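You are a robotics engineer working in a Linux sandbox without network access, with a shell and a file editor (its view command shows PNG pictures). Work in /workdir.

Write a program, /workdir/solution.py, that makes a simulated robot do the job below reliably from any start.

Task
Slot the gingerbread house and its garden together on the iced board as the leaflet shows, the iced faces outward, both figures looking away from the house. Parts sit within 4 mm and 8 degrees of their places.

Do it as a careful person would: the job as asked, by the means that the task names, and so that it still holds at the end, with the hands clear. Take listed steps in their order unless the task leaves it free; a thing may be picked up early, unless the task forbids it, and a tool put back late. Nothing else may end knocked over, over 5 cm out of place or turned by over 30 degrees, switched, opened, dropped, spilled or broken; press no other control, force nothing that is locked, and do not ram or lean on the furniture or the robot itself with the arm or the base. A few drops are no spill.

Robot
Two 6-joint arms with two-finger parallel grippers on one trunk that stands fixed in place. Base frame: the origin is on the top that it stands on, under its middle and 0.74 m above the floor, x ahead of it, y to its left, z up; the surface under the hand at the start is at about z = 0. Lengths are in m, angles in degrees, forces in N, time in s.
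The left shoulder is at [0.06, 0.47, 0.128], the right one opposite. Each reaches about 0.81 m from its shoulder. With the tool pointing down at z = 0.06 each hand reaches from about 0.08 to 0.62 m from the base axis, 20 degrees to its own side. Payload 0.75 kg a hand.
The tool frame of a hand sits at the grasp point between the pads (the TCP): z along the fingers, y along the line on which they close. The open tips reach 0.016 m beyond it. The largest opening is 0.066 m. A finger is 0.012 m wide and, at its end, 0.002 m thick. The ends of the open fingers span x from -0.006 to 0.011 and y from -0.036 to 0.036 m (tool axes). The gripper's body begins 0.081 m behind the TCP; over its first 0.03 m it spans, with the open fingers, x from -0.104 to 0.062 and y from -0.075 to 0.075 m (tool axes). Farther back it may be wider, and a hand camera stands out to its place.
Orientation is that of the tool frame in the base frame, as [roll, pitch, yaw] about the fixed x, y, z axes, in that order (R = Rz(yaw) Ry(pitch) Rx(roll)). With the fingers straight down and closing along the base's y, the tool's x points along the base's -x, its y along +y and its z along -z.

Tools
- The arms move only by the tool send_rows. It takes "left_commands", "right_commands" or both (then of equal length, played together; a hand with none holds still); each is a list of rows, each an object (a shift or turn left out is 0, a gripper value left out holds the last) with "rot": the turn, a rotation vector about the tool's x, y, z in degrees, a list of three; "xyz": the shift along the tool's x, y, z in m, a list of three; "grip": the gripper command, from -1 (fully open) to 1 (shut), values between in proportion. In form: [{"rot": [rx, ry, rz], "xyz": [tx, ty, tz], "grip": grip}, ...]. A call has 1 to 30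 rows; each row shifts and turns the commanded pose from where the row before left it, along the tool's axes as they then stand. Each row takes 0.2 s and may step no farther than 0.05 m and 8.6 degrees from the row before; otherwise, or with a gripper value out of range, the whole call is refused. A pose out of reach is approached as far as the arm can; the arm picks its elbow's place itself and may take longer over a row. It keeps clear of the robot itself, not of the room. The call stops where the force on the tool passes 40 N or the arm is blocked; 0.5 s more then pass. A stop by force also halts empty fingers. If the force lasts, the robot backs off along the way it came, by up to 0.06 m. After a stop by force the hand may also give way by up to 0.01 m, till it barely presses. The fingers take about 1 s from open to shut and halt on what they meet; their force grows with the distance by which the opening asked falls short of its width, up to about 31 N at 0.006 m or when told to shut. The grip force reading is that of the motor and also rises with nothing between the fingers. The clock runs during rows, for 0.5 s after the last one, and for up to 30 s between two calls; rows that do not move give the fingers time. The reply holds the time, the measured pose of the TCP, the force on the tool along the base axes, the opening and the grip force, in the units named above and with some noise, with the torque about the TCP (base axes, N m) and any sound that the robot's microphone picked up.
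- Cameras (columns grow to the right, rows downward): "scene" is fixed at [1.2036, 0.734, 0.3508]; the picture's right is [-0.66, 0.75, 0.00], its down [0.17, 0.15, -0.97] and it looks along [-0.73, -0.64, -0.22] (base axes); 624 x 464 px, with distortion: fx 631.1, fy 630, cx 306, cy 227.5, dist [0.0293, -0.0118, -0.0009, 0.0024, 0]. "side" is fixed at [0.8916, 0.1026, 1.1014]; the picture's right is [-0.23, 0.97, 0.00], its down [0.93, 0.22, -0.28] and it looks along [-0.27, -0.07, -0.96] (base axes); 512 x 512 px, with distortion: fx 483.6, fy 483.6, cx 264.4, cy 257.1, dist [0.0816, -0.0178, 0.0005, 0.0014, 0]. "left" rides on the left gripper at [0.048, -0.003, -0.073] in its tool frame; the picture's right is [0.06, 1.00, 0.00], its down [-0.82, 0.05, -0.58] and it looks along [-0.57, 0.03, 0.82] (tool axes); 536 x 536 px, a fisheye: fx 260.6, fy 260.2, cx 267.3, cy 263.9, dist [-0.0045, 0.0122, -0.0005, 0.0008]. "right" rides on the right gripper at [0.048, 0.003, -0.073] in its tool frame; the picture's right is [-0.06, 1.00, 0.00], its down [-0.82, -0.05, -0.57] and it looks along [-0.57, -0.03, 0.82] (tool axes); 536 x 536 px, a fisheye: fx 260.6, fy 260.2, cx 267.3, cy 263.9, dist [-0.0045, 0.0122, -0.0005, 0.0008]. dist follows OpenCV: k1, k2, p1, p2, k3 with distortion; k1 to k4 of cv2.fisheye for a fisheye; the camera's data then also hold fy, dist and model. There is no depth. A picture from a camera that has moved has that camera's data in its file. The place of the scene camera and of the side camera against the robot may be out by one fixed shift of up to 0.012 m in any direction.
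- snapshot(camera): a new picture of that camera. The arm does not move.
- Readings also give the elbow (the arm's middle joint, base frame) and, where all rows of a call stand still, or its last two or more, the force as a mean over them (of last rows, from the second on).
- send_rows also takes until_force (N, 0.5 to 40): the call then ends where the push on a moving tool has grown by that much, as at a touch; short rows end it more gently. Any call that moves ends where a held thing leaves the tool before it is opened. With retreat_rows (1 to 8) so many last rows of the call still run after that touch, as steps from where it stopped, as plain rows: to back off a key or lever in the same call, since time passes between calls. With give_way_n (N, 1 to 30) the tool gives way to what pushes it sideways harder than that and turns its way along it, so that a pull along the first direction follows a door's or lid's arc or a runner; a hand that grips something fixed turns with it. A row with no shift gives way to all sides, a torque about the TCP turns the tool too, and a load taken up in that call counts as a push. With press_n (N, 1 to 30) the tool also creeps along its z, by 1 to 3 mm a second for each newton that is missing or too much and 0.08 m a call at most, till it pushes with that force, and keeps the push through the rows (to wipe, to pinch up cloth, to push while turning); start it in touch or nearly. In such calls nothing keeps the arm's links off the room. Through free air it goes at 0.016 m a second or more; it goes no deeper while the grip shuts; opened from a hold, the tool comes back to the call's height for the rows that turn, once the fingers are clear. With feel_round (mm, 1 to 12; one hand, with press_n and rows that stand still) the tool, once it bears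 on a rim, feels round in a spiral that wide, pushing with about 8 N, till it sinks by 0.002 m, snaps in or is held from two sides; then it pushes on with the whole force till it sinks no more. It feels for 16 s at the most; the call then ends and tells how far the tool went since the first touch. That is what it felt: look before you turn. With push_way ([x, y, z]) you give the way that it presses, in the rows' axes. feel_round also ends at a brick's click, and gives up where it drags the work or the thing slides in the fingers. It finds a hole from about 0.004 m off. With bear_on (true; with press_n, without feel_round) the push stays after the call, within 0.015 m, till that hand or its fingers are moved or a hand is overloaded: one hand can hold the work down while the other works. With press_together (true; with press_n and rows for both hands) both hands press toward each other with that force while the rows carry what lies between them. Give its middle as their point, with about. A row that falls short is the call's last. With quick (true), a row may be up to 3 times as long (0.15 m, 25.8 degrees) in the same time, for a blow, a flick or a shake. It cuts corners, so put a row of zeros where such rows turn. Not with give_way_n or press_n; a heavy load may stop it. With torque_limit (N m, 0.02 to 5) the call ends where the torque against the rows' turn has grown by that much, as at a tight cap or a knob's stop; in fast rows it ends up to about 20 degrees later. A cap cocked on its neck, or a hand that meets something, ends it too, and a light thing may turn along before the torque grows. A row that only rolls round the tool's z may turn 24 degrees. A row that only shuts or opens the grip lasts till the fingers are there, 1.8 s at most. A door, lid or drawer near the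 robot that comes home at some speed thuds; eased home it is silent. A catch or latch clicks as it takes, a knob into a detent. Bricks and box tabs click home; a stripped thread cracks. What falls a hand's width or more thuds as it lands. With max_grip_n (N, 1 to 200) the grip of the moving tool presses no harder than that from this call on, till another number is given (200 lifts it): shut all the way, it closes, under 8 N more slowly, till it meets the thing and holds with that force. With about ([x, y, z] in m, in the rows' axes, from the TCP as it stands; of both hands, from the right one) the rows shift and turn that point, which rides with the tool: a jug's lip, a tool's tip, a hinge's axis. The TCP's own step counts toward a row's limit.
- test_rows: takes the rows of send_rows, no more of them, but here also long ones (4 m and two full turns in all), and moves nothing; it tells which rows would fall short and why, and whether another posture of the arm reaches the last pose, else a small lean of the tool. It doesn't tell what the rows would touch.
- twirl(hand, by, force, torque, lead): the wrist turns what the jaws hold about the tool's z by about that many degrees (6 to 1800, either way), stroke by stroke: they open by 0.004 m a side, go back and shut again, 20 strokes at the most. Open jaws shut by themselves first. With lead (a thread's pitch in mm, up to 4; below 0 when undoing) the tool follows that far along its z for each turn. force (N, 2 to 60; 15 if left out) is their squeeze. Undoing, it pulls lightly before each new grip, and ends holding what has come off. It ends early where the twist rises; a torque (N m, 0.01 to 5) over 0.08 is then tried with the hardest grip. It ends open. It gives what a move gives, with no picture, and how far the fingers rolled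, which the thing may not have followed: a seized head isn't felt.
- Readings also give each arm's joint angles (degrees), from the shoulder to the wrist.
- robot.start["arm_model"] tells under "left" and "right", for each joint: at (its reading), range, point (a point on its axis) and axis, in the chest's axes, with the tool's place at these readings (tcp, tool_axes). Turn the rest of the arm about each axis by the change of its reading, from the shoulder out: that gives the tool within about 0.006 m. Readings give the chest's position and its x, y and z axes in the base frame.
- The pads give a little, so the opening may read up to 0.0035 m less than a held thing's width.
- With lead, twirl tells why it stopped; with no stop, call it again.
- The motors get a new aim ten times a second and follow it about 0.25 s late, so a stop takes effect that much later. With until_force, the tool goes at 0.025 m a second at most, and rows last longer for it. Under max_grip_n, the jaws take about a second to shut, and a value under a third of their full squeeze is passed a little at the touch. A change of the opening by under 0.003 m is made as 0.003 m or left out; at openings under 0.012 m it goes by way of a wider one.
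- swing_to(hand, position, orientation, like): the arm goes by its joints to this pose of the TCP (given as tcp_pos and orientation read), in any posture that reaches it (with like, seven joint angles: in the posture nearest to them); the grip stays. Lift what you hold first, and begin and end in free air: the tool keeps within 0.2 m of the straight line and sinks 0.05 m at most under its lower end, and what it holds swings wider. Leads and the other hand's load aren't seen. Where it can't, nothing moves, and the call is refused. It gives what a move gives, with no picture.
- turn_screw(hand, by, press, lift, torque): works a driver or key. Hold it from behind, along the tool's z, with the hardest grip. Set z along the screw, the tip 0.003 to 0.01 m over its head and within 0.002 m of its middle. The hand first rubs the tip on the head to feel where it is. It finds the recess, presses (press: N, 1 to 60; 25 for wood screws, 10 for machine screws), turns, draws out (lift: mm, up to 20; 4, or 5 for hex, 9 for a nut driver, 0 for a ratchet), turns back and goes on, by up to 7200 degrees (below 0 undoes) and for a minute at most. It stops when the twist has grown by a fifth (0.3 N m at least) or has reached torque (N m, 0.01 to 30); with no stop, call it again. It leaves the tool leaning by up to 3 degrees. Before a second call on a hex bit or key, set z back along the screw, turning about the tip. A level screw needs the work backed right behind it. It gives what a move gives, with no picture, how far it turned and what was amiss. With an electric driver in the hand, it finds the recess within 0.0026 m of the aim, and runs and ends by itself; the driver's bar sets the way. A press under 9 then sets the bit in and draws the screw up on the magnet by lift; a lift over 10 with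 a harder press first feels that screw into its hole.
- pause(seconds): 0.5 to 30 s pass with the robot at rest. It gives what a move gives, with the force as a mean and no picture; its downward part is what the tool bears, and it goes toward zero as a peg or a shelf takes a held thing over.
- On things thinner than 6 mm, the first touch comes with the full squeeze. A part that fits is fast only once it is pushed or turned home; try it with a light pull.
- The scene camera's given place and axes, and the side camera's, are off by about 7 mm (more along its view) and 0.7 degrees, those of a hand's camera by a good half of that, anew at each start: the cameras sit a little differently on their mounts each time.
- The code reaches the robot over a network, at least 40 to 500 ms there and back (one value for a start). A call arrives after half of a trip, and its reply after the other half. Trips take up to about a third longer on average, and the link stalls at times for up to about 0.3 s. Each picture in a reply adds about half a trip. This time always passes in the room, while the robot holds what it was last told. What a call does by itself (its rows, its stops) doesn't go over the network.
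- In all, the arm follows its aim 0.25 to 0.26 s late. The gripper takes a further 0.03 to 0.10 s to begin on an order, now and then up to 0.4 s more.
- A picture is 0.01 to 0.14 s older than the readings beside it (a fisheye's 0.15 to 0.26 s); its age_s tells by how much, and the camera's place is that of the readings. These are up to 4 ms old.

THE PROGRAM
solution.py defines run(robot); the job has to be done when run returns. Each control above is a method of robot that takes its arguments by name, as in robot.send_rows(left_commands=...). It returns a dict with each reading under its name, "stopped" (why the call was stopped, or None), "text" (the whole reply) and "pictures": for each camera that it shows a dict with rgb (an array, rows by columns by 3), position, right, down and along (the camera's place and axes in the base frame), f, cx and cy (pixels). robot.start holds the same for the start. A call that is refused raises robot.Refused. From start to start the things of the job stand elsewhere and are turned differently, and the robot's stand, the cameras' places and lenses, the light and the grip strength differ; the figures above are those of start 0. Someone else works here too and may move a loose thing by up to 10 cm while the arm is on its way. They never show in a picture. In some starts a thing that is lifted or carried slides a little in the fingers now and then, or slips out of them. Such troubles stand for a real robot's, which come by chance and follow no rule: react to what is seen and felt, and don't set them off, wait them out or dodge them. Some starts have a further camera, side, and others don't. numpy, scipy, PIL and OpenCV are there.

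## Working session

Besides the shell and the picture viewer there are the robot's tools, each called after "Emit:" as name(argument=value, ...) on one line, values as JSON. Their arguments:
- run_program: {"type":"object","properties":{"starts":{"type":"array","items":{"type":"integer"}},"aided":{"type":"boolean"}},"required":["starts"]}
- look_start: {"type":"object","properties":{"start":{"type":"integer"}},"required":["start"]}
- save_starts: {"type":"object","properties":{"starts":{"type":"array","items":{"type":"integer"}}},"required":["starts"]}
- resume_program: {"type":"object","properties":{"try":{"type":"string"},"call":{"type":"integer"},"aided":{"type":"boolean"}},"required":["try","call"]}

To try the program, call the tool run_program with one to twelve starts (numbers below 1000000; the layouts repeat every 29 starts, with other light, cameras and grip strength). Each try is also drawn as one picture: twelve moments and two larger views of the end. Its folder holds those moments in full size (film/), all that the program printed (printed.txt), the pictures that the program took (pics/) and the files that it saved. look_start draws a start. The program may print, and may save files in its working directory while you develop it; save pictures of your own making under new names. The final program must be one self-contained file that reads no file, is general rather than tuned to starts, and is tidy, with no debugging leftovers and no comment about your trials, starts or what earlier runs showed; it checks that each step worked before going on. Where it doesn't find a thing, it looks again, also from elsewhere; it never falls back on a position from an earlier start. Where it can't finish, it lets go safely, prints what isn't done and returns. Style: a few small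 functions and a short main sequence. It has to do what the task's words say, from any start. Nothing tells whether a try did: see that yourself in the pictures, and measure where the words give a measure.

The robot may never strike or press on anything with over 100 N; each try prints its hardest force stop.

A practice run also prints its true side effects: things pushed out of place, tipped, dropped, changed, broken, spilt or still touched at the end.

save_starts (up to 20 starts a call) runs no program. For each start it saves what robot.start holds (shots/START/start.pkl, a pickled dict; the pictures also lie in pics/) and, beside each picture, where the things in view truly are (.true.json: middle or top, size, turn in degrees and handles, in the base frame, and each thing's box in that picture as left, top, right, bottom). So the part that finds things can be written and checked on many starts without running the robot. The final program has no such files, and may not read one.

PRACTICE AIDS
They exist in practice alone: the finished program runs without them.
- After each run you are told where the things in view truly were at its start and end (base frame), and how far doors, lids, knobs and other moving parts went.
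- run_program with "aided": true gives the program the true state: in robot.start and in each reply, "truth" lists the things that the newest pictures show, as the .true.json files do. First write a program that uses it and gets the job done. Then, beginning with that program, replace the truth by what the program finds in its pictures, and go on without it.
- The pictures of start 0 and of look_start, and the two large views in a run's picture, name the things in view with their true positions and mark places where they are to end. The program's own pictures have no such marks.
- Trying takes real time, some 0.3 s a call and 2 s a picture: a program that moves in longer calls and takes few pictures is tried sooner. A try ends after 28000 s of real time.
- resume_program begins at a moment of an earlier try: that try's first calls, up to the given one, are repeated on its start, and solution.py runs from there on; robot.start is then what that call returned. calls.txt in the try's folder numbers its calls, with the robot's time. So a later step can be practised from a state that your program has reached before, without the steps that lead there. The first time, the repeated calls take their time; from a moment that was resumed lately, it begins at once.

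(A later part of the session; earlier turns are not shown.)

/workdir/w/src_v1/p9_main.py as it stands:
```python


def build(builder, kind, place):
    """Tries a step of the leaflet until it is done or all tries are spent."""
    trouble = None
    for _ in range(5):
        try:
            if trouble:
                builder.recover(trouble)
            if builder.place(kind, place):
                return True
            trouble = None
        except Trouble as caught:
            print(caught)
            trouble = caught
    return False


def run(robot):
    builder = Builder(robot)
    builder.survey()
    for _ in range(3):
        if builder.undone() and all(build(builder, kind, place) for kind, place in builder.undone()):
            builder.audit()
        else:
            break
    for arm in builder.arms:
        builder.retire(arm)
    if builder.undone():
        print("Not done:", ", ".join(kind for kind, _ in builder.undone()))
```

```bash
cd /workdir; cat src/p8_work.py src/p9_main.py
```

```text
# ---------------------------------------------------------------- handling

# Where a part is tried again after it missed its opening, in mm beside the place where that is seen.
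SCATTER = np.array([(0, 0), (0, 0), (0, 1), (0, -1), (1.5, 0), (-1.5, 0), (0, 2), (0, -2), (2.5, 1), (-2.5, -1)])


class Handler(Bench):
    """Takes parts, fits them, and shifts the board and the racks."""

    def widest(self, arm, tool, width, ignore):
        """The widest opening that leaves the fingers room at a pose."""
        openings = np.minimum(width + np.array([24, 19, 14, 10, 7, 5]) * MM, 0.066)
        q = np.array([arm.posture(tool), arm.posture(tool @ blend(np.eye(4), BACK, 0.5))])
        gaps = [self.room.space(*arm.spheres(q, opening), ignore).min() for opening in openings]
        return openings[np.argmax(np.minimum(np.array(gaps) + 1 * MM, (openings - width) / 2) + 0.05 * openings)]

    def spread(self, arm, opening):
        """Opens the fingers where they have room."""
        if self.room.space(*arm.spheres(arm.state()[0], max(opening, arm.opening))).min() < 10 * MM:
            self.retire(arm)
        arm.set_opening(opening)

    def grip(self, arm, thing, grasp, width):
        """Closes the fingers on a thing after a last look at it."""
        before, opening = thing.pose(), arm.opening
        self.go(arm, arm.posture(before @ grasp @ BACK))
        self.confirm([self.head(thing)], arm)
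        if np.dot(gap(before @ grasp, thing.pose() @ grasp), (1, 0.03)) > 8 * MM:
            raise Trouble(f"the {thing.kind} has moved")
        tool = thing.pose() @ grasp
        arm.settle(tool @ BACK, tolerance=1.5 * MM)
        arm.glide(tool @ blend(np.eye(4), BACK, 0.25))
        arm.settle(tool @ blend(np.eye(4), BACK, 0.25))
        arm.settle(tool, tolerance=0.7 * MM)
        for force in (0.7, 1.5):
            if width > 10 * MM and (inverse(tool) @ arm.pose())[2, 3] < -1.5 * MM:
                arm.step(tool, np.zeros(3), force * tool[:3, 2])
        arm.squeeze(12 if thing.kind == "lollipop" else 32 if width < 10 * MM or thing in self.bases else 20)
        if not max(width - 4.5 * MM, EMPTY) < arm.opening < width + 2 * MM:
            self.release(arm, opening)
            raise Missing(thing)

    def release(self, arm, opening, share=1.):
        arm.relax()
        arm.set_opening(opening)
        arm.glide(arm.pose() @ blend(np.eye(4), BACK, share))

    def take(self, plan):
        """Grips a part and lifts it, along its joint if it sticks in that."""
        arm, part, before = plan.arm, plan.part, plan.part.pose()
        tool = before @ plan.roll @ plan.grasp
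        self.retire(arm.partner)
        self.spread(arm, self.widest(arm, tool, plan.width, (part,)))
        self.watch(arm, part, near=arm.posture(tool @ BACK))
        if not self.confirm([part], arm) and not any(self.confirm([part], arm) for _ in self.views(arm, part, 2)):
            raise Missing(part)
        if np.dot(gap(before, part.pose()), (1, 0.03)) > 8 * MM:
            raise Trouble(f"the {part.kind} has moved")
        self.grip(arm, part, plan.roll @ plan.grasp, plan.width)
        part.local, plan.roll = part.local @ plan.roll, np.eye(4)
        self.attach(plan)
        lift = EZ * 24 * MM
        if gap(part.pose(), plan.place())[0] < 0.04:
            lift = plan.axis() * max(plan.joint.top + 16 * MM - plan.offset()[0], 10 * MM)
        arm.glide(shift(lift) @ arm.pose())

    def attach(self, plan):
        """The closed fingers square the part up; where it lies between them is less sure."""
        arm, part = plan.arm, plan.part
        slip = to_twist(inverse(arm.pose()) @ part.pose() @ plan.grasp) * (1, 0, 1, 0, 1, 0)
        part.put(arm, from_twist(slip) @ inverse(plan.grasp), np.zeros(6))
        part.apart = part.wobbly
        self.doubt_grasp(plan, 1)

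    def doubt_grasp(self, plan, scale):
        doubt = sigmas(1.2, 0.25, 1.2, 0.3, 2.5, 0.3) if plan.width < 10 * MM else sigmas(1.2, 0.4, 1.2, 2, 4, 2)
        spread = adjoint(inverse(plan.part.local)) * doubt * scale
        self.belief.covariance[np.ix_(plan.part.block, plan.part.block)] += spread @ spread.T

    def inspect(self, plan):
        """Both cameras see how the part lies in the fingers and where its base is; tells whether both showed."""
        if plan.arm.opening < EMPTY:
            raise Missing(plan.part)
        return self.confirm([plan.base or plan.part, plan.part], plan.arm.partner, plan.arm)

    def bring(self, plan):
        """Holds the part over its place, with the other hand's camera on it."""
        arm, hover, eyes = plan.arm, plan.hand(plan.joint.top + HOVER, plan.tip), []
        hover = shift(EZ * 0.014 + unit((arm.shoulder - hover[:3, 3]) * (1, 1, 0)) * 0.005) @ hover
        postures = [arm.posture(tool) for tool in (hover, plan.hand(0), plan.hand(0) @ BACK)]
        self.go(arm, postures[0])
        for part in self.carriers(plan):
            self.belief.loosen(part.block, sigmas(0.4, 0.4, 0, 0.7, 0.3, 0.5))
        for _ in range(3):
            try:
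                self.watch(arm.partner, plan.part, hover @ plan.part.local, postures, avoid=eyes)
            except Barred:
                self.retire(arm.partner)
            eyes.append(arm.partner.camera()[:3, 3])
            if self.inspect(plan):
                return

    def carriers(self, plan):
        """The fitted parts on which the part will sit, each with the spot on the board where it does."""
        spots = apply(plan.local, plan.joint.ends + plan.joint.own_axes[2] * plan.joint.top * 0.7) if plan.base is self.board else ()
        return {part: spot for spot in spots for part in self.things
                if part.place is not None and part.distance(part.place, spot[None])[0] < 5 * MM}

    def leeway(self, plan):
        """How far these carriers stand aside of their own places, in mm."""
        moves = [apply(part.local @ inverse(part.place), spot) - spot for part, spot in self.carriers(plan).items()]
        return plan.joint.own_axes[:2] @ (np.mean(moves, 0) @ plan.local[:3, :3]) / MM if moves else np.zeros(2)

    def engage(self, plan, level, aside):
        """Lowers the part to where edges meet and tells whether it passes; a tipped foot is slid into its opening."""
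        arm, tip, spot = plan.arm, plan.tip, apply(plan.part.local, plan.joint.foot)
        aside = aside + (0, np.sign(tip) * plan.joint.half / MM / 2)
        while plan.offset(tip)[0] > level + 15 * MM:
            height = plan.offset(tip)[0]
            arm.step(plan.hand(max(height - 12 * MM, level + 10 * MM), tip, aside), spot)
            if plan.offset(tip)[0] > height - 2 * MM:
                return False
        arm.settle(plan.hand(level + 4 * MM, tip, aside), spot)
        arm.step(plan.hand(level - 5 * MM, tip, aside), spot)
        for force in (0.4, 0.8, 1.2) if tip else (0,):
            if plan.offset(tip)[0] > level - 3 * MM:
                push = -np.sign(tip) * force * plan.place()[:3, 1]
                arm.step(arm.pose(), spot, push)
                arm.step(arm.pose(), spot, push - 3 * plan.axis())
        return plan.offset(tip)[0] < level - 3 * MM

    def press_home(self, plan):
        """Sets the engaged part upright and lowers it as long as it follows."""
        arm, spot = plan.arm, apply(plan.part.local, plan.joint.foot)
        height, aside = plan.offset(plan.tip)
        if plan.tip:
            arm.glide(plan.hand(height - 1 * MM, 0, aside), pace=4 * MM)
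        for _ in range(9):
            height, aside = plan.offset()
            arm.step(plan.hand(max(height - 8 * MM, -4 * MM), 0, aside), spot)
            if not 1 * MM < plan.offset()[0] < height - 2.5 * MM:
                break

    def review(self, plan, bend=0.):
        """Looks again after a touch, which may have shifted the part in the fingers and its base, and may bend the hand."""
        self.doubt_grasp(plan, 0.7)
        self.belief.loosen(plan.part.block, FREE_DOUBT * bend)
        if plan.base:
            self.belief.loosen(plan.base.block, FLAT_DOUBT * 2)
        self.inspect(plan)

    def fit(self, plan):
        """Takes the part through its joint until it is seen to sit; after a miss it is lifted a little."""
        levels, jammed = plan.joint.levels, False
        for scatter in SCATTER:
            if all(self.engage(plan, level, scatter + self.leeway(plan)) for level in levels):
                self.press_home(plan)
            plan.arm.relax()
            self.review(plan, 1.5)
            height = plan.highest()
            levels = plan.joint.levels[plan.joint.levels < height + 4 * MM]
            if len(levels):
                if plan.width < 10 * MM:
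                    self.attach(plan)
                plan.arm.glide(plan.hand(max(levels[0], height) + 10 * MM, plan.tip, plan.offset(plan.tip)[1]))
                self.review(plan)
            elif height < 4 * MM or jammed:
                return
            jammed = not len(levels)
        raise Trouble(f"the {plan.part.kind} does not go into its place")

    def let_go(self, plan):
        """Releases the part and sees where it comes to rest."""
        arm, part = plan.arm, plan.part
        opening = self.widest(arm, arm.pose(), plan.width, (part,))
        part.put(None, plan.joint.pose(plan.place(), 0, 0, plan.offset()[1]) if plan.highest() < 6 * MM else part.pose(), FREE_DOUBT)
        self.lodge(part)
        self.release(arm, opening)
        if plan.base:
            self.belief.loosen(plan.base.block, FLAT_DOUBT * 2)
        if not self.confirm([part], arm.partner, arm):
            raise Missing(part)

    def carry_out(self, plan):
        if plan.part.parent is not plan.arm:
            self.take(plan)
        self.bring(plan)
        self.fit(plan)
        self.let_go(plan)

    def drag(self, arm, thing, grasp, states):
        """Draws a pinched thing through states and sees how far it has twisted in the fingers."""
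        hold = inverse(thing.pose()) @ arm.pose()
        hold[2] = grasp[2]
        hold = aimed(hold[:3, 3], hold[:3, 2], hold[:3, 1] * (1, 1, 0))
        arm.glide(*[flat_pose(thing, state) @ hold for state in states], pace=8 * MM)
        thing.put(None, flat_pose(thing, flat_state(arm.pose() @ inverse(hold))), sigmas(2, 2, 0.3, 0.05, 0.05, 0.3))
        swing = adjoint(shift(hold[:3, 3]))[:, 5] * 5 * DEG
        self.belief.covariance[np.ix_(thing.block, thing.block)] += np.outer(swing, swing)
        self.lies_flat(arm, thing)

    def lies_flat(self, arm, thing):
        """Looks at a dragged thing with a hand that may be bent by its load."""
        self.belief.loosen(arm.block[18:], 3 * arm.SLACK)
        self.belief.loosen(thing.block, FLAT_DOUBT * 2)
        return thing in self.look(arm)[1] or sum(each.edges_seen for each in self.sight.family(thing)) < 40

    def unhook(self, arm, thing, grasp, width):
        """Squares the finger to its slot, where it would stay wedged if twisted, and lifts it out."""
        for _ in range(3):
            for _ in range(3):
                if gap(thing.pose() @ grasp, arm.pose())[1] > 3 * DEG:
                    arm.glide(thing.pose() @ grasp)
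                    self.lies_flat(arm, thing)
            low = arm.pose()
            self.release(arm, width + 4.5 * MM, 0.5)
            if self.lies_flat(arm, thing):
                arm.glide(low @ BACK)
                return
            arm.glide(low)
            self.lies_flat(arm, thing)
        self.release(arm, width + 2 * MM)
        raise Missing(thing)

    def stroke(self, thing, path):
        """Pinches the board or a rack and draws it along a path as far as that grip reaches."""
        arm, grasp, width, count = plan_stroke(self.room, [arm for arm in self.arms if not self.load(arm)], thing, path)
        self.retire(arm.partner)
        self.spread(arm, width + 4.5 * MM)
        self.grip(arm, thing, grasp, width)
        try:
            for states in np.split(path[1:count], range(2, count - 2, 4)):
                self.drag(arm, thing, grasp, states)
            lag = path[count - 1] - flat_state(thing.pose())
            lag[2] = wrap(lag[2] / SWING) * SWING
            self.drag(arm, thing, grasp, [path[count - 1] + np.clip(lag, -10 * MM, 10 * MM)])
        finally:
            self.unhook(arm, thing, grasp, width)


# ---------------------------------------------------------------- the job

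GOOD, POOR = 1.8, 4.5

# The yaw of the board that suits each kind of part and those that follow it.
WISHED_YAWS = {"wall": 180, "door": 180, "door gable": 180, "window gable": 180, "roof": 165, "chimney": 150,
               "lower tree": 135, "upper tree": 135, "lollipop": 195, "snowman": 210, "man": 210, "fence": 210}

# Parts that carry no others, so that they can be set right at the end.
TOPMOST = ("chimney", "upper tree", "lollipop", "snowman", "man", "fence")


def misfit(part, place):
    """How far a part lies from a place, as a share of what is allowed; a lollipop may lean in its hole."""
    middle = shift(part.bounds()[0])
    allowed = (4.5 * MM, 9 * DEG) if part.kind == "lollipop" else (2.6 * MM if part.wobbly else 3.5 * MM, 7 * DEG)
    return min(np.max(np.divide(gap(place @ at(yaw=yaw) @ middle, part.pose() @ middle), allowed))
               for yaw in (range(0, 360, 2) if part.kind == "lollipop" else JOINTS[part.kind].turns))


class Builder(Handler):
    """Decides how each step of the leaflet is done, and checks the result."""

    def __init__(self, robot):
        super().__init__(robot)
        self.rack_home, self.flaws = None, []

    def best_plan(self, parts, joint, base, places):
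        return min((plan_move(self.room, arm, part, joint, base, places) for part in parts
                    for arm in self.arms if self.load(arm) in (part, None) and part.parent is not arm.partner),
                   key=lambda plan: plan.cost, default=Plan(np.inf))

    def direct_plan(self, parts, place):
        return self.best_plan(parts, JOINTS[parts[0].kind], self.board, [place])

    def best_state(self, parts, place):
        """The cost of placing a part, and the state of the board for which it is least; long turns cost extra."""
        now, side, best = self.board.local, np.sign(parts[0].pose()[1, 3]), (np.inf, None)
        options = [(0.4 * abs(wrap((yaw - WISHED_YAWS[parts[0].kind]) * DEG)) + 0.4 * abs(wrap(yaw * DEG - heading(now)))
                    + 0.3 * (y == 0), y, yaw) for yaw in range(0, 360, 15) for y in (0, 90 * side)]
        for extra, y, yaw in sorted(options)[:32]:
            if best[0] > GOOD + extra - 0.3:
                state = free_state(self.room, 400, y, yaw)
                self.board.local = flat_pose(self.board, state)
                best = min(best, (self.direct_plan(parts, place).cost + extra, state), key=lambda entry: entry[0])
        self.board.local = now
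        return best

    def stopovers(self, part):
        """Free places where a part can be set down to be taken anew: its joint, the base and the pose on that."""
        if part.kind == "lollipop":
            options = [(LAYING, None, at(x, y, 10, yaw, pitch=81)) for yaw in (180, 135, 225)
                       for y in (500, 430, 360, 290, 220) for x in (440, 370, 300, 250)]
        else:
            options = [(RACK_JOINTS[part.kind], self.racks[arm], local @ at(yaw=yaw)) for arm in self.arms
                       for local in RACK_SLOTS[arm.name].get(part.kind, ()) for yaw in (0, 180)]
        rows = part.spheres()
        return [(joint, base, local) for joint, base, local in options
                if self.room.space(apply(base.pose() @ local if base else local, rows[:, :3]),
                                   rows[:, 3], (part, base), table=False).min() > (4 if base else 22) * MM]

    def detour(self, parts, place):
        """The cost of going by way of a stopover, and the plan that leads there."""
        best = np.inf, None
        for part in parts:
            stands = part.parent, part.local
            for joint, base, local in self.stopovers(part):
                if best[0] > POOR:
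                    plan = self.best_plan([part], joint, base, [local])
                    if plan.cost < best[0]:
                        part.parent, part.local = base, local
                        onward = min(self.direct_plan([part], place).cost, self.best_state([part], place)[0])
                        best = min(best, (plan.cost + onward, plan), key=lambda entry: entry[0])
                        part.parent, part.local = stands
        return best

    def make_room(self, part):
        """Draws the left rack a little way from its spot, if that makes a part much easier to take."""
        rack = self.racks[self.left]
        now, rim = rack.local, apply(rack.shape[0].frame, rack.shape[0].edges[::4, 0])
        self.rack_home = flat_state(now) if self.rack_home is None else self.rack_home
        states = [flat_state(now)] + [self.rack_home + apply(at(yaw=way), EX * 0.033) for way in range(0, 360, 45)]
        costs = []
        for state in states:
            rack.local = flat_pose(rack, state)
            free = self.room.space(apply(rack.local, rim), 0., self.sight.family(rack) + self.lollipops, False).min() > 4 * MM
            costs.append(self.best_plan([part], LAYING, None, [part.pose()]).cost if free or not costs else np.inf)
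        rack.local = now
        if part.parent not in self.arms and min(costs) + 1.5 < costs[0]:
            self.stroke(rack, between(states[0], states[np.argmin(costs)], 0.012))
            return True
        return False

    def advance(self, parts, place):
        """Brings a part to its place; where that is awkward, something is shifted first or the part is taken anew."""
        plan = self.direct_plan(parts, place)
        if plan.cost > (POOR if parts[0].parent is self.board else GOOD):
            cost, state = self.best_state(parts, place)
            if min(cost, plan.cost) > POOR:
                if any(self.make_room(part) for part in parts if part.parent is None):
                    return
                around, stopover = self.detour(parts, place)
                if around + 1 < min(cost, plan.cost):
                    return self.carry_out(stopover)
            for _ in range(8 if cost < plan.cost - 0.3 else 0):
                self.stroke(self.board, board_path(self.room, flat_state(self.board.pose()), state))
                plan = self.direct_plan(parts, place)
                left_over = np.dot(gap(self.board.pose(), flat_pose(self.board, state)), (1, SWING))
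                if left_over < (50 if plan.cost < cost + 0.3 else 15) * MM:
                    break
        if np.isinf(plan.cost):
            raise Trouble(f"no way to bring the {parts[0].kind} to its place")
        self.carry_out(plan)

    def loose_parts(self, kind, place):
        """The parts that could go to a place: only the one in a hand or at that place, if there is one."""
        parts = [part for part in self.things if part.kind == kind and part.place is None]
        known = [part for part in parts if part.local is not NOWHERE]
        if not known:
            raise Missing(parts[0])
        return [part for part in known if part.parent in self.arms
                or gap(part.pose(), self.board.pose() @ place)[0] < 0.04] or known

    def accept(self, kind, place):
        """Counts a part as fitted if it was seen to sit in its place."""
        for part in self.loose_parts(kind, place):
            if part.parent is self.board and misfit(part, self.board.pose() @ place) <= 1:
                part.place = min((place @ at(yaw=yaw) for yaw in JOINTS[kind].turns), key=lambda pose: gap(pose, part.local)[1])
                part.put(self.board, part.local if part.wobbly else blend(part.place, part.local, 0.5), SEATED)
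                part.apart = part.wobbly
                return True
        return False

    def fill(self, kind, place):
        """Works on a step of the leaflet and tells whether it is done."""
        for thing in (*self.bases, self.leaflet):
            if thing.misses > 3:
                self.find(thing)
        if self.accept(kind, place):
            return True
        for part in self.loose_parts(kind, place):
            if kind == "lollipop" and part.parent not in (self.board, *self.arms):
                self.study(part)
        self.advance(self.loose_parts(kind, place), place)
        return self.accept(kind, place)

    def undone(self):
        return [(kind, place) for kind, place in STEPS if not any(
            part.kind == kind and part.place is not None and gap(part.place, place)[0] < 1 * MM for part in self.things)]

    def search(self, thing):
        """Finds a thing anew; of a part that is nowhere to be seen, the old pose is given up."""
        if not self.find(thing) and thing not in (*self.bases, self.leaflet) and thing.parent not in self.arms:
            thing.put(None, NOWHERE, FREE_DOUBT)

    def measure(self, parts):
        """Matches each of the fitted parts by itself, from several sides; gives those that were seen."""
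        seen, eyes = set(), []
        for target in (self.board, max(parts, key=lambda part: part.local[2, 3])):
            for arm in self.arms:
                with contextlib.suppress(Barred):
                    self.watch(arm, target, avoid=eyes)
                    seen |= self.look(arm)[1]
                    eyes.append(arm.camera()[:3, 3])
        for part in parts:
            for arm in self.arms:
                if part not in seen or misfit(part, self.board.pose() @ part.place) > 1:
                    seen = seen.union(*[self.look(arm)[1] for _ in self.views(arm, part, 1)])
        return seen

    def audit(self):
        """Checks the whole work; parts that are out of place count as loose again or, if they carry others, as flaws."""
        parts, self.flaws = [part for part in self.things if part.place is not None], []
        for part in parts:
            self.belief.loosen(part.block, FREE_DOUBT * (3 if part.wobbly else 1.5))
            part.apart, part.misses = True, 0
        seen = self.measure(parts)
        for part in parts:
            absent, part.apart = part not in seen and part.misses > 0, part.wobbly
            if absent or misfit(part, self.board.pose() @ part.place) > 1:
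                if part.kind not in TOPMOST:
                    self.flaws.append(part.kind)
                    continue
                self.lodge(part)
                if absent:
                    self.search(part)
        return True

    def recover(self, trouble):
        """Frees the hands and searches for whatever was lost or missed."""
        wanted = [trouble.thing] if isinstance(trouble, Missing) else []
        self.left.wait()
        for arm in self.arms:
            part = self.load(arm)
            if part and arm.opening < EMPTY:
                part.put(None, shift(part.pose()[:3, 3] * (1, 1, 0)) @ fallen_postures(part)[0], FREE_DOUBT * 4)
                wanted = [part]
            self.back_off(arm)
        for thing in wanted:
            self.search(thing)

    def finish(self):
        """Sets down whatever is still held and takes the hands clear."""
        for part in filter(None, map(self.load, self.arms)):
            plan = min((self.best_plan([part], joint, base, [local]) for joint, base, local in self.stopovers(part)),
                       key=lambda plan: plan.cost, default=Plan(np.inf))
            if np.isfinite(plan.cost):
                self.carry_out(plan)
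            else:
                self.lower(part.parent)
        for arm in self.arms:
            self.retire(arm)
        return True

    def lower(self, arm):
        """Takes a hand straight down to whatever is under it and lets go there."""
        part, drops = self.load(arm), np.arange(0, 0.3, 0.002)
        q = joint_angles(arm.shoulder, np.array([shift(-EZ * drop) @ arm.pose() for drop in drops]))
        free = within_limits(q) & (self.room.clearance(arm, np.nan_to_num(q))[:, 0] > 3 * MM)
        arm.glide(shift(-EZ * drops[max(np.argmin(free) - 1, 0)]) @ arm.pose())
        self.lodge(part)
        self.release(arm, min(arm.opening + 12 * MM, 0.066))


def attempt(builder, action, *arguments):
    """Repeats an action, with a new look after every trouble, until it has worked or the tries are spent."""
    trouble = None
    for _ in range(9):
        try:
            if trouble:
                builder.recover(trouble)
            if action(*arguments):
                return True
            trouble = None
        except Trouble as caught:
            trouble = caught
    print("Giving up:", trouble or "the part does not stay in its place")
    return False


def run(robot):
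    builder = Builder(robot)
    if attempt(builder, builder.survey):
        for _ in range(3):
            steps = builder.undone()
            if not steps or not all(attempt(builder, builder.fill, *step) for step in steps):
                break
            attempt(builder, builder.audit)
    attempt(builder, builder.finish)
    undone = [kind for kind, _ in builder.undone()] + builder.flaws
    print("Not in place: " + ", ".join(undone) if undone else "The house and its garden are built.")
```

```bash
cd /workdir; cat src/p1_math.py src/p2_kit.py src/p3_belief.py
```

```text
"""Builds the gingerbread house and its garden on the iced board, in the leaflet's order.

The hand cameras match edge models of the kit to their pictures. One Kalman filter holds the pose of
every thing and the errors of both arms, so each picture also calibrates the arm that took it. Every
pick and every fit is planned free of collisions, felt home with a light touch and checked by eye.
"""
import contextlib
import functools
import itertools

import cv2
import numpy as np
from scipy.spatial.distance import cdist
from scipy.spatial.transform import Rotation

MM, DEG = 1e-3, np.pi / 180
EX, EY, EZ = np.eye(3)
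RNG = np.random.default_rng(0)


class Trouble(Exception):
    """A step did not work out; the caller looks again and retries."""


class Barred(Trouble):
    """No free way was found; nothing has moved."""


class Missing(Trouble):
    def __init__(self, thing):
        super().__init__(f"the {thing.kind} is not seen where it should be")
        self.thing = thing


# ---------------------------------------------------------------- poses

def unit(v):
    return v / (np.linalg.norm(v, axis=-1, keepdims=True) + 1e-12)


def shift(v):
    pose = np.eye(4)
    pose[:3, 3] = v
    return pose


def turn(vector, about=(0, 0, 0)):
    pose = np.eye(4)
    pose[:3, :3] = cv2.Rodrigues(np.asarray(vector, float))[0]
    pose[:3, 3] = about - pose[:3, :3] @ about
    return pose


def at(x=0., y=0., z=0., yaw=0., pitch=0., roll=0.):
    """A pose from millimetres and degrees."""
    return shift(np.array([x, y, z]) * MM) @ turn(EZ * yaw * DEG) @ turn(EY * pitch * DEG) @ turn(EX * roll * DEG)


def aimed(origin, z, y):
    """The frame with this z axis whose y axis lies nearest to the given one."""
    pose, z = shift(origin), unit(z)
    y = unit(y - z * (y @ z))
    pose[:3, :3] = np.c_[np.cross(y, z), y, z]
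    return pose


def inverse(pose):
    result = np.eye(4)
    result[:3, :3] = pose[:3, :3].T
    result[:3, 3] = -pose[:3, 3] @ pose[:3, :3]
    return result


def apply(pose, points):
    return points @ pose[:3, :3].T + pose[:3, 3]


def from_twist(twist):
    return shift(twist[:3]) @ turn(twist[3:])


def to_twist(pose):
    return np.r_[pose[:3, 3], Rotation.from_matrix(pose[:3, :3]).as_rotvec()]


def adjoint(pose):
    result = np.zeros((6, 6))
    result[:3, :3] = result[3:, 3:] = pose[:3, :3]
    result[:3, 3:] = np.cross(pose[:3, 3], pose[:3, :3].T).T
    return result


def gap(a, b):
    """Distance and angle between two poses."""
    twist = to_twist(inverse(a) @ b)
    return np.linalg.norm(twist[:3]), np.linalg.norm(twist[3:])


def blend(a, b, share):
    return a @ from_twist(to_twist(inverse(a) @ b) * share)


def heading(pose):
    return np.arctan2(pose[1, 0], pose[0, 0])


def wrap(angle):
    return (angle + np.pi) % (2 * np.pi) - np.pi


def sigmas(x, y, z, rx, ry, rz):
    """Standard deviations of a pose from millimetres and degrees."""
    return np.array([x * MM, y * MM, z * MM, rx * DEG, ry * DEG, rz * DEG])


# ---------------------------------------------------------------- kinematics

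UPPER_ARM, FOREARM, HAND = np.array([0.05955, 0, 0.3]), 0.3, 0.1998
JOINT_AXES = (2, 1, 1, 2, 1, 2)
LOW, HIGH = np.array([[-120, -70, 24, -130, 14, -165], [120, 67, 150, 130, 116, 165]]) * DEG


def chain(shoulder, q):
    """Tool poses, joint axes and points on these axes for joint angles of shape (..., 6)."""
    frame, axes, frames = np.eye(3), [], []
    for joint, axis in enumerate(JOINT_AXES):
        i, j = (axis + 1) % 3, (axis + 2) % 3
        step = np.zeros(q.shape[:-1] + (3, 3))
        step[..., axis, axis] = 1
        step[..., i, i] = step[..., j, j] = np.cos(q[..., joint])
        step[..., j, i] = np.sin(q[..., joint])
        step[..., i, j] = -step[..., j, i]
        frame = frame @ step
        frames.append(frame)
        axes.append(frame[..., axis])
    elbow = shoulder + frames[1] @ UPPER_ARM
    wrist = elbow + FOREARM * frames[2][..., 2]
    tool = np.zeros(q.shape[:-1] + (4, 4))
    tool[..., :3, :3], tool[..., :3, 3], tool[..., 3, 3] = frame, wrist + HAND * frame[..., 2], 1
    base = shoulder + 0 * elbow
    return tool, np.stack(axes, -2), np.stack([base, base, elbow, wrist, wrist, wrist], -2)


def joint_angles(shoulder, tool):
    """Joint angles, elbow up and wrist bent down, for tool poses (..., 4, 4); NaN out of reach."""
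    wrist = tool[..., :3, 3] - HAND * tool[..., :3, 2] - shoulder
    out, up = np.hypot(wrist[..., 0], wrist[..., 1]), wrist[..., 2]
    upper, crook = np.linalg.norm(UPPER_ARM), np.arctan2(UPPER_ARM[0], UPPER_ARM[2])
    cosine = (out ** 2 + up ** 2 - upper ** 2 - FOREARM ** 2) / (2 * upper * FOREARM)
    bend = np.where(np.abs(cosine) <= 1, np.arccos(np.clip(cosine, -1, 1)), np.nan)
    q = np.zeros(out.shape + (6,))
    q[..., 0] = np.arctan2(wrist[..., 1], wrist[..., 0])
    q[..., 1] = np.arctan2(out, up) - np.arctan2(FOREARM * np.sin(bend), upper + FOREARM * cosine) - crook
    q[..., 2] = bend + crook
    rest = np.swapaxes(chain(shoulder, q)[0][..., :3, :3], -1, -2) @ tool[..., :3, :3]
    q[..., 3] = np.arctan2(rest[..., 1, 2], rest[..., 0, 2])
    q[..., 4] = np.arccos(np.clip(rest[..., 2, 2], -1, 1))
    q[..., 5] = np.arctan2(rest[..., 2, 1], -rest[..., 2, 0])
    return q


def within_limits(q):
    return ((q > LOW) & (q < HIGH)).all(-1)


def gravity_torques(tool, axes, points):
    """What the weight of the links puts on each joint, in N m."""
    masses = ((1.0, (points[1] + points[2]) / 2, 1), (0.9, (points[2] + points[3]) / 2, 2),
              (0.9, apply(tool, np.array([-0.02, 0, -0.1])), 5))
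    return sum(9.81 * mass * np.sum(np.cross(EZ, centre - points) * axes, 1) * (np.arange(6) <= last)
               for mass, centre, last in masses)


def hand_spheres():
    """Rows of x, y, z and radius that fill the shut gripper, and the way each moves as it opens."""
    rows = []
    for depth in (1.3, 4, 7.5, 11.5, 16.5, 22.5, 30, 38, 47, 57, 68, 80):
        radius = min(1 + 0.24 * depth, 15.5)
        low, high = -2 - 0.384 * min(depth, 66) + radius, 8.5 + 0.33 * min(depth, 66) - radius
        for x in np.linspace(low, high, int(np.ceil((high - low) / (1.4 * radius))) + 1):
            rows += [(x, side * radius, 16 - depth, radius, side) for side in (-1, 1)]
    rows += [(x, y, -91, 19, 0) for x in (-14, 18) for y in (-66, -40, -13, 13, 40, 66)]
    rows += [(54, 0, -86, 17, 0), (-80, 0, -116, 35, 0), (-45, 0, -116, 35, 0)]
    rows += [(0, 0, z, 43, 0) for z in (-128, -165, -200)]
    rows = np.array(rows)
    return rows[:, :4] * MM, rows[:, 4]


HAND_SPHERES, JAW_SIDES = hand_spheres()
LINK_RADII = np.array([45, 45, 45, 45, 45, 48, 30, 27, 27, 32, 45, 45]) * MM


# ---------------------------------------------------------------- shapes (outlines in mm)

ANY, WOOD, BISCUIT, GREEN, CHOCOLATE, WHITE, SUGAR, RED, YELLOW, DARK = range(10)
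FLAT, NOWHERE = at(roll=-90), at(z=-2000)


def box(x0, x1, z0, z1, corner=0.):
    if not corner:
        return np.array([(x0, z0), (x1, z0), (x1, z1), (x0, z1)], float)
    centres = box(x0 + corner, x1 - corner, z0 + corner, z1 - corner)
    return np.vstack([arc(x, z, corner, 180 + 90 * i, 270 + 90 * i, 4) for i, (x, z) in enumerate(centres)])


def arc(x, z, radius, start, end, count):
    angles = np.linspace(start, end, count) * DEG
    return np.c_[x + radius * np.cos(angles), z + radius * np.sin(angles)]


def disc(x, z, radius):
    return arc(x, z, radius, 0, 337.5, 16)


def mirrored(*pieces):
    """A symmetric outline from its right half, given from the bottom up."""
    half = np.vstack(pieces)
    return np.vstack([half, half[half[:, 0] > 1e-6][::-1] * (-1, 1)])


def tab(half_width):
    return [(half_width - 1.5, -10), (half_width, -8.5), (half_width, 0)]


def dots(colour, radius, *places):
    return [(colour, disc(side * x, z, radius)) for x, z in places for side in ((1, -1) if x else (1,))]


class Slab:
    """Outlines in the x-z plane of a frame, thickened along its y; the -y face may carry patches of colour.

    The first outline runs anticlockwise and holes run clockwise.
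    """

    def __init__(self, outlines, colour, thickness=6., patches=(), both=False, rim=None, frame=np.eye(4)):
        self.half, self.colour, self.both, self.frame = thickness * MM / 2, colour, both, frame
        self.rim = colour if rim is None else rim
        outlines = [ring * MM for ring in outlines]
        patches = [(shade, ring * MM) for shade, ring in patches]
        self.starts = np.vstack(outlines)
        self.sides = np.vstack([np.roll(ring, -1, 0) - ring for ring in outlines])
        low, high = self.starts.min(0), self.starts.max(0)
        self.centre = np.insert((low + high) / 2, 1, 0)
        self.extent = np.insert((high - low) / 2, 1, self.half)
        self.size = (high - low).max()
        self.paint(outlines, patches, low - 12 * MM, high + 12 * MM)
        self.trace(outlines, patches)

    def paint(self, outlines, patches, low, high):
        """Rasters of the colour and of the signed distance from the outline."""
        self.low, self.high, self.cell = low, high, max(0.2 * MM, self.size / 700)
        self.colours = np.zeros(np.ceil((high - low) / self.cell).astype(int)[::-1] + 2, np.uint8)
        for shade, rings in [(self.colour, outlines)] + [(shade, [ring]) for shade, ring in patches]:
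            cv2.fillPoly(self.colours, [np.int32((ring - low) / self.cell * 16) for ring in rings], shade, shift=4)
        inside = np.uint8(self.colours > 0)
        self.distances = self.cell * (cv2.distanceTransform(1 - inside, cv2.DIST_L2, 5)
                                      - cv2.distanceTransform(inside, cv2.DIST_L2, 5))

    def trace(self, outlines, patches):
        """Points on all edges, each with its tangent and the normals of the two faces that meet there."""
        spacing, rows = np.clip(self.size / 50, 1.2 * MM, 4 * MM), []
        for ring, is_patch in [(ring, False) for ring in outlines] + [(ring, True) for _, ring in patches]:
            corners = np.insert(ring, 1, 0, 1)
            sides = np.roll(corners, -1, 0) - corners
            normals = np.cross(EY, unit(sides))
            lengths = np.linalg.norm(sides, axis=1)
            ends = np.cumsum(lengths)
            along = np.arange(spacing / 2, ends[-1], spacing)
            k = np.searchsorted(ends, along)
            points = corners[k] + sides[k] * (1 - (ends[k] - along) / lengths[k])[:, None]
            for face in (-EY,) if is_patch and not self.both else (-EY, EY):
                rows.append(np.stack([points + face * self.half, unit(sides[k]), face + 0 * points,
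                                      normals[k] * (not is_patch)], 1))
            before = np.roll(normals, 1, 0)
            convex = (np.sum(before * unit(sides), 1) < -0.02) & (not is_patch)
            count = int(np.ceil(2 * self.half / spacing))
            for y in (np.arange(count) + 0.5) / count * 2 - 1:
                rows.append(np.stack([corners + EY * y * self.half, EY + 0 * corners, before, normals], 1)[convex])
        self.edges = np.vstack(rows)

    def lookup(self, raster, flat):
        cells = ((np.clip(flat, self.low, self.high) - self.low) / self.cell + 0.5).astype(int)
        return raster[cells[..., 1], cells[..., 0]]

    def distance(self, points):
        """Signed distance of points in the slab's frame."""
        flat = points[..., ::2]
        across = np.maximum(self.lookup(self.distances, flat),
                            np.linalg.norm(np.maximum(np.abs(points - self.centre) - self.extent, 0)[..., ::2], axis=-1)
                            - np.all((flat > self.low) & (flat < self.high), -1))
        through = np.abs(points[..., 1]) - self.half
        return np.where((across > 0) & (through > 0), np.hypot(across, through), np.maximum(across, through))

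    def hit(self, origin, rays):
        """Range and colour at which rays from one origin meet the slab; the range is infinite at a miss."""
        ranges, colours = np.full(len(rays), np.inf), np.zeros(len(rays), int)
        with np.errstate(divide="ignore", invalid="ignore"):
            walls = (self.centre + self.extent * np.array([-1.001, 1.001])[:, None, None] - origin) / rays
            enter, leave = np.maximum(walls.min(0).max(1), 0), walls.max(0).min(1)
            k = np.flatnonzero(enter < leave)
            colour = self.lookup(self.colours, (origin + rays[k] * enter[k, None])[:, ::2])
            on_face = (colour > 0) & (walls.min(0).argmax(1)[k] == 1)
            ranges[k[on_face]] = enter[k[on_face]]
            colours[k[on_face]] = colour[on_face] if self.both or origin[1] < 0 else self.colour
            k = k[~on_face]
            way, start = rays[k][:, None, ::2], self.starts - origin[::2]
            scale = way[..., 0] * self.sides[:, 1] - way[..., 1] * self.sides[:, 0]
            far = (start[:, 0] * self.sides[:, 1] - start[:, 1] * self.sides[:, 0]) / scale
            share = (start[:, 0] * way[..., 1] - start[:, 1] * way[..., 0]) / scale
            met = (share >= 0) & (share <= 1) & (far >= enter[k, None]) & (far <= leave[k, None])
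        ranges[k], colours[k] = np.where(met, far, np.inf).min(1, initial=np.inf), self.rim
        return ranges, colours


def gable(doorway, patches):
    down, out = np.array([np.cos(PITCH * DEG), -np.sin(PITCH * DEG)]), np.array([np.sin(PITCH * DEG), np.cos(PITCH * DEG)])
    peg = [(0, APEX) + down * (ROOF_DROP + s) + out * h
           for s, h in ((10, 0), (10, 9.5), (8.5, 11), (-8.5, 11), (-10, 9.5), (-10, 0))]
    notch = [(36.7, 0), (38.2, 1.5), (38.2, 29), (45.8, 29), (45.8, 1.5), (47.3, 0), (56, 0), (56, 52)]
    return [Slab([mirrored(*doorway, notch, peg, [(0, APEX)])], BISCUIT, patches=patches + dots(YELLOW, 6, (0, 69)))]


PITCH, APEX, ROOF_DROP = 40, 99, 43
BOUGHS = [(26, 0), (26, 3), (12.5, 22), (20.3, 22), (20.3, 23.5), (10.4, 41.3), (15, 41.3)]
BOARD_SLOTS = [(42, 30, 6.8, 41), (0, -12, 17, 6.8), (108, 60, 25, 6.8), (36, -62, 17, 6.8), (95, -90, 31, 6.8)]
SHAPES = {
    "board": [Slab([box(-140, 140, -110, 110, 12)], WHITE, 18, rim=ANY, frame=at(z=-9) @ FLAT, patches=[
        (DARK, box(side * x - a / 2, side * x + a / 2, y - b / 2, y + b / 2))
        for x, y, a, b in BOARD_SLOTS for side in ((1, -1) if x else (1,))] + dots(DARK, 2.3, (108, -25)))],
    "rack": [Slab([box(-110, 110, -140, 140, 10)], WOOD, 20, frame=at(z=-10) @ FLAT)],
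    "leaflet": [Slab([box(-215, 215, 0, 303)], WHITE, 3, rim=ANY, frame=at(roll=-30) @ at(y=1.5))],
    "wall": [Slab([mirrored(tab(20), [(56, 0), (56, 56), (47.3, 56), (45.8, 54.5), (45.8, 28), (38.2, 28),
                                      (38.2, 54.5), (36.7, 56)])], BISCUIT, patches=dots(RED, 3, (8, 8), (24, 8)))],
    "door": [Slab([mirrored(tab(8), [(12, 0)], arc(0, 28, 12, 0, 90, 5))], CHOCOLATE)],
    "door gable": gable([arc(0, 28, 13.5, 90, 0, 5), [(13.5, 0)]], dots(GREEN, 3, (27.5, 20), (27.5, 33.5), (27.5, 47))),
    "window gable": gable([], []),
    "roof": [Slab([box(-62, 62, -42, 42), box(37.5, 46.5, -11.5, 11.5)[::-1], box(-46.5, -37.5, -11.5, 11.5)[::-1]],
                  BISCUIT, patches=dots(YELLOW, 4.3, (55, 0)) + dots(RED, 4, (18, 11), (18, -11))
                  + dots(GREEN, 4, (0, 11), (0, -11)))],
    "chimney": [Slab([mirrored([(0, 10), (12.5, 0), (15, 0), (15, 30)])], BISCUIT, 23), Slab([box(-16, 16, 30, 33)], SUGAR, 26)],
    "lower tree": [Slab([mirrored(tab(12), BOUGHS, [(9.7, 54), (5.2, 54), (3.7, 52.5), (3.7, 26)])], GREEN)],
    "upper tree": [Slab([mirrored([(3.7, 27), (3.7, 1.5), (5.2, 0)], BOUGHS, [(0, 78)])], GREEN)],
    "lollipop": [Slab([disc(0, 0, 10)], RED, 0.2, both=True), Slab([box(-2, 2, -50, -9)], SUGAR, 0.2, both=True)],
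    "snowman": [Slab([mirrored(tab(8), [(13, 0), (13, 2), (10.5, 2.3)], arc(0, 13, 15, -30, 60, 4),
                               arc(0, 35, 10, -54, 90, 5))], SUGAR, patches=dots(RED, 2, (0, 34)))],
    "man": [Slab([mirrored(tab(8), [(11.5, 0), (7, 17.6), (7, 25)], arc(13.5, 29.5, 4.5, -90, 90, 5), [(4, 35)],
                           arc(0, 42.5, 8.5, -45, 90, 5))], BISCUIT)],
    "fence": [Slab([mirrored(tab(15), [(32, 0), (32, 24), (24, 32), (16, 24), (8, 32), (0, 24)])], BISCUIT)],
}

# Where the parts stand in each rack, whose frame lies at the middle of its top.
RACKS = {
    "right": [("wall", at(-40, -55)), ("wall", at(-40, 0)), ("door", at(70, -110)),
              ("door gable", at(-40, 55, -12)), ("window gable", at(-40, 110, -12)),
              ("lower tree", at(75, -55)), ("lower tree", at(75, 0)),
              ("upper tree", at(75, 55, -12)), ("upper tree", at(75, 110, -12))],
    "left": [("roof", at(-35, 35, 30)), ("roof", at(-35, 100, 30)), ("chimney", at(70, -106)),
             ("snowman", at(0, -110)), ("man", at(-70, -110)), ("fence", at(-50, -40)), ("fence", at(50, -40))],
}

# Slots in which a part can wait: those of its kind and, for small parts, the long ones.
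RACK_SLOTS = {side: {kind: [local for other, local in parts if other == kind] for kind, _ in parts} for side, parts in RACKS.items()}
for small in ("door", "lower tree", "snowman", "man", "fence"):
    RACK_SLOTS["left"][small] = [at(-35, 35), at(-35, 100)] + RACK_SLOTS["left"].get(small, [])
    RACK_SLOTS["right"][small] = [at(-40, -55), at(-40, 0)] + RACK_SLOTS["right"].get(small, [])


def roof_place(side):
    return at(0, 30, APEX, yaw=90 * side) @ at(roll=PITCH - 90) @ at(y=-3, z=-ROOF_DROP - 1)


# The leaflet's steps: the kind of part and its pose on the board, whose candy path leads along -y.
STEPS = [("wall", at(42, 30, yaw=90)), ("wall", at(-42, 30, yaw=-90)), ("door", at(0, -12)),
         ("door gable", at(0, -12)), ("window gable", at(0, 72, yaw=180)),
         ("roof", roof_place(1)), ("roof", roof_place(-1)), ("chimney", at(0, 30, 96.8)),
         ("lower tree", at(108, 60)), ("lower tree", at(-108, 60)),
         ("upper tree", at(108, 60, yaw=90)), ("upper tree", at(-108, 60, yaw=90)),
         ("lollipop", at(108, -25, 38)), ("lollipop", at(-108, -25, 38)),
         ("snowman", at(36, -62)), ("man", at(-36, -62)), ("fence", at(95, -90)), ("fence", at(-95, -90))]


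# ---------------------------------------------------------------- what is believed

class Belief:
    """The joint covariance of everything that is estimated; the means live in their owners."""

    def __init__(self):
        self.covariance, self.owners = np.zeros((0, 0)), []

    def add(self, owner, sigma):
        start = len(self.covariance)
        self.covariance = np.pad(self.covariance, (0, len(sigma)))
        owner.block = np.arange(start, start + len(sigma))
        self.owners.append(owner)
        self.reset(owner.block, sigma)

    def reset(self, block, sigma):
        self.fade(block, sigma, 0)

    def fade(self, block, sigma, kept):
        self.covariance[block] *= kept
        self.covariance[:, block] *= kept
        self.loosen(block, sigma * np.sqrt(1 - kept ** 2))

    def loosen(self, block, sigma):
        self.covariance[block, block] += sigma ** 2

    def correct(self, linearise):
        """An iterated Kalman update; linearise gives a twist's Jacobian and its normal equations."""
        done = np.zeros(len(self.covariance))
        for _ in range(3):
            jacobian, hessian, gradient = linearise()
            spread = self.covariance @ jacobian.T
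            gain = spread @ np.linalg.inv(np.eye(6) + hessian @ jacobian @ spread)
            step = gain @ (gradient + hessian @ jacobian @ done) - done
            for owner in self.owners:
                if step[owner.block].any():
                    owner.nudge(step[owner.block])
            done += step
        self.covariance -= gain @ hessian @ spread.T
        self.covariance = (self.covariance + self.covariance.T) / 2


class Thing:
    """A rigid thing, posed relative to a parent: another thing, an arm or, with None, the table.

    A fitted part knows its place on the board. A thing that may move on its parent is matched apart from it.
    """

    def __init__(self, belief, kind, parent, local, sigma):
        self.belief, self.kind, self.parent, self.local = belief, kind, parent, local
        self.shape, self.place = SHAPES[kind], None
        self.support, self.edges_seen, self.misses = 0., 0, 0
        self.wobbly = self.apart = kind in ("chimney", "lollipop")
        belief.add(self, sigma)

    def pose(self):
        return self.parent.pose() @ self.local if self.parent else self.local

    def put(self, parent, local, sigma):
        self.parent, self.local = parent, local
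        self.belief.reset(self.block, sigma)

    def nudge(self, step):
        self.local = self.local @ from_twist(step)

    def jacobian(self):
        """How the thing's twist in the base frame depends on all estimated errors."""
        result = self.parent.jacobian() if self.parent else np.zeros((6, len(self.belief.covariance)))
        result[:, self.block] = adjoint(self.pose())
        return result

    def slabs(self, pose, eye):
        return [(slab, pose @ slab.frame) for slab in self.shape]

    def distance(self, pose, points):
        return np.min([slab.distance(apply(inverse(pose @ slab.frame), points)) for slab in self.shape], 0)

    def bounds(self):
        """Middle and radius of a ball around the thing, in its own frame."""
        first = self.shape[0]
        return apply(first.frame, first.centre), np.linalg.norm(first.extent) + 6 * MM

    @functools.cache
    def spheres(self):
        """Rows of x, y, z and radius that stand for the thing while it is carried."""
        rows = []
        for slab in self.shape:
            grid = np.stack(np.meshgrid(*[np.linspace(c - e + 2 * MM, c + e - 2 * MM, int(e / (4.5 * MM)) + 1 + (e > 4 * MM))
                                          if e > 4 * MM else [c] for c, e in zip(slab.centre, slab.extent)]), -1).reshape(-1, 3)
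            grid = grid[slab.distance(grid) < 1 * MM]
            rows.append(np.c_[apply(slab.frame, grid), np.full(len(grid), 3 * MM)])
        return np.vstack(rows)


class Lollipop(Thing):
    """A ball at the origin and a stick along -z; their outlines turn toward the eye."""

    def slabs(self, pose, eye):
        centre, axis, view = pose[:3, 3], pose[:3, 2], pose[:3, 3] - eye
        return [(self.shape[0], aimed(centre, np.cross(view, axis + 1e-6), view)), (self.shape[1], aimed(centre, axis, view))]

    def distance(self, pose, points):
        local = apply(inverse(pose), points)
        stick = np.linalg.norm(local - np.clip(local[..., 2:], -50 * MM, 0) * EZ, axis=-1) - 2 * MM
        return np.minimum(stick, np.linalg.norm(local, axis=-1) - 10 * MM)

    def bounds(self):
        return -20 * MM * EZ, 33 * MM

    def spheres(self):
        return np.array([(0, 0, 0, 10)] + [(0, 0, -z, 2) for z in range(13, 50, 5)]) * MM


class ArmModel:
    """Where a hand and its camera truly are, given what the motors read."""

    SLACK = sigmas(0.5, 0.5, 0.5, 0.1, 0.1, 0.1)
    PRIOR = np.r_[np.array([1.5, 1.5, 2, 2.5, 2.5, 2.5, 0.01, 0.12, 0.15, 0.2, 0.2, 0.01]) * DEG,
                  sigmas(2.5, 2.5, 3, 0.35, 0.35, 0.35), SLACK]

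    def __init__(self, belief, name):
        self.belief, self.name, self.side = belief, name, 1 if name == "left" else -1
        self.shoulder = np.array([0.06, 0.47 * self.side, 0.128])
        self.mount = aimed(np.array([0.0475, -0.003 * self.side, -0.0726]), np.array([-0.5745, 0.0344 * self.side, 0.8178]),
                           np.array([-0.8163, 0.049 * self.side, -0.5755]))
        self.errors = np.r_[np.zeros(6), np.array([0, 0.05, 0.25, 0.15, 0.15, 0]) * DEG, np.zeros(12)]
        self.offsets, self.give, self.mount_error, self.slack = self.errors.reshape(4, 6)
        self.q, self.opening, self.white_balance, self.cached, self.partner = np.zeros(6), 0.066, None, None, None
        self.rest = joint_angles(self.shoulder, at(380, 370 * self.side, 260, yaw=180, roll=180))
        belief.add(self, self.PRIOR)

    def read(self, q, opening):
        """Takes new readings; what was known of the slack fades as the arm moves on."""
        kept = np.exp(-np.abs(q - self.q).max() / (25 * DEG))
        self.belief.fade(self.block[18:], self.SLACK, kept)
        self.slack *= kept
        self.q, self.opening, self.cached = q, opening, None

    def nudge(self, step):
        self.errors += step
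        self.cached = None

    def bend(self, q):
        """How far the true joint angles lie from the readings q."""
        return self.offsets + self.give * gravity_torques(*chain(self.shoulder, q))

    def state(self):
        if self.cached is None:
            true = self.q + self.bend(self.q)
            self.cached = (true, *chain(self.shoulder, true))
        return self.cached

    def pose(self):
        return self.state()[1] @ from_twist(self.slack)

    def camera(self):
        return self.pose() @ self.mount @ from_twist(self.mount_error)

    def jacobian(self, of_camera=False):
        _, tool, axes, points = self.state()
        joints = np.vstack([np.cross(points, axes).T, axes.T])
        result = np.zeros((6, len(self.belief.covariance)))
        result[:, self.block] = np.hstack([joints, joints * gravity_torques(tool, axes, points),
                                           adjoint(self.camera()) * of_camera, adjoint(tool)])
        return result

    def spheres(self, q, opening):
        """Centres and radii of balls that fill hand and arm at true joint angles of shape (..., 6)."""
        tool, _, points = chain(self.shoulder, q)
        hand = HAND_SPHERES[:, :3] + np.outer(JAW_SIDES * opening / 2, EY)
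        hand = hand @ np.swapaxes(tool[..., :3, :3], -1, -2) + tool[..., None, :3, 3]
        shares = np.linspace(0, 1, 7)[1:, None]
        links = [points[..., None, a, :] + shares * (points[..., None, b, :] - points[..., None, a, :])
                 for a, b in ((3, 2), (2, 1))]
        return np.concatenate([hand] + links, -2), np.r_[HAND_SPHERES[:, 3], LINK_RADII]
```

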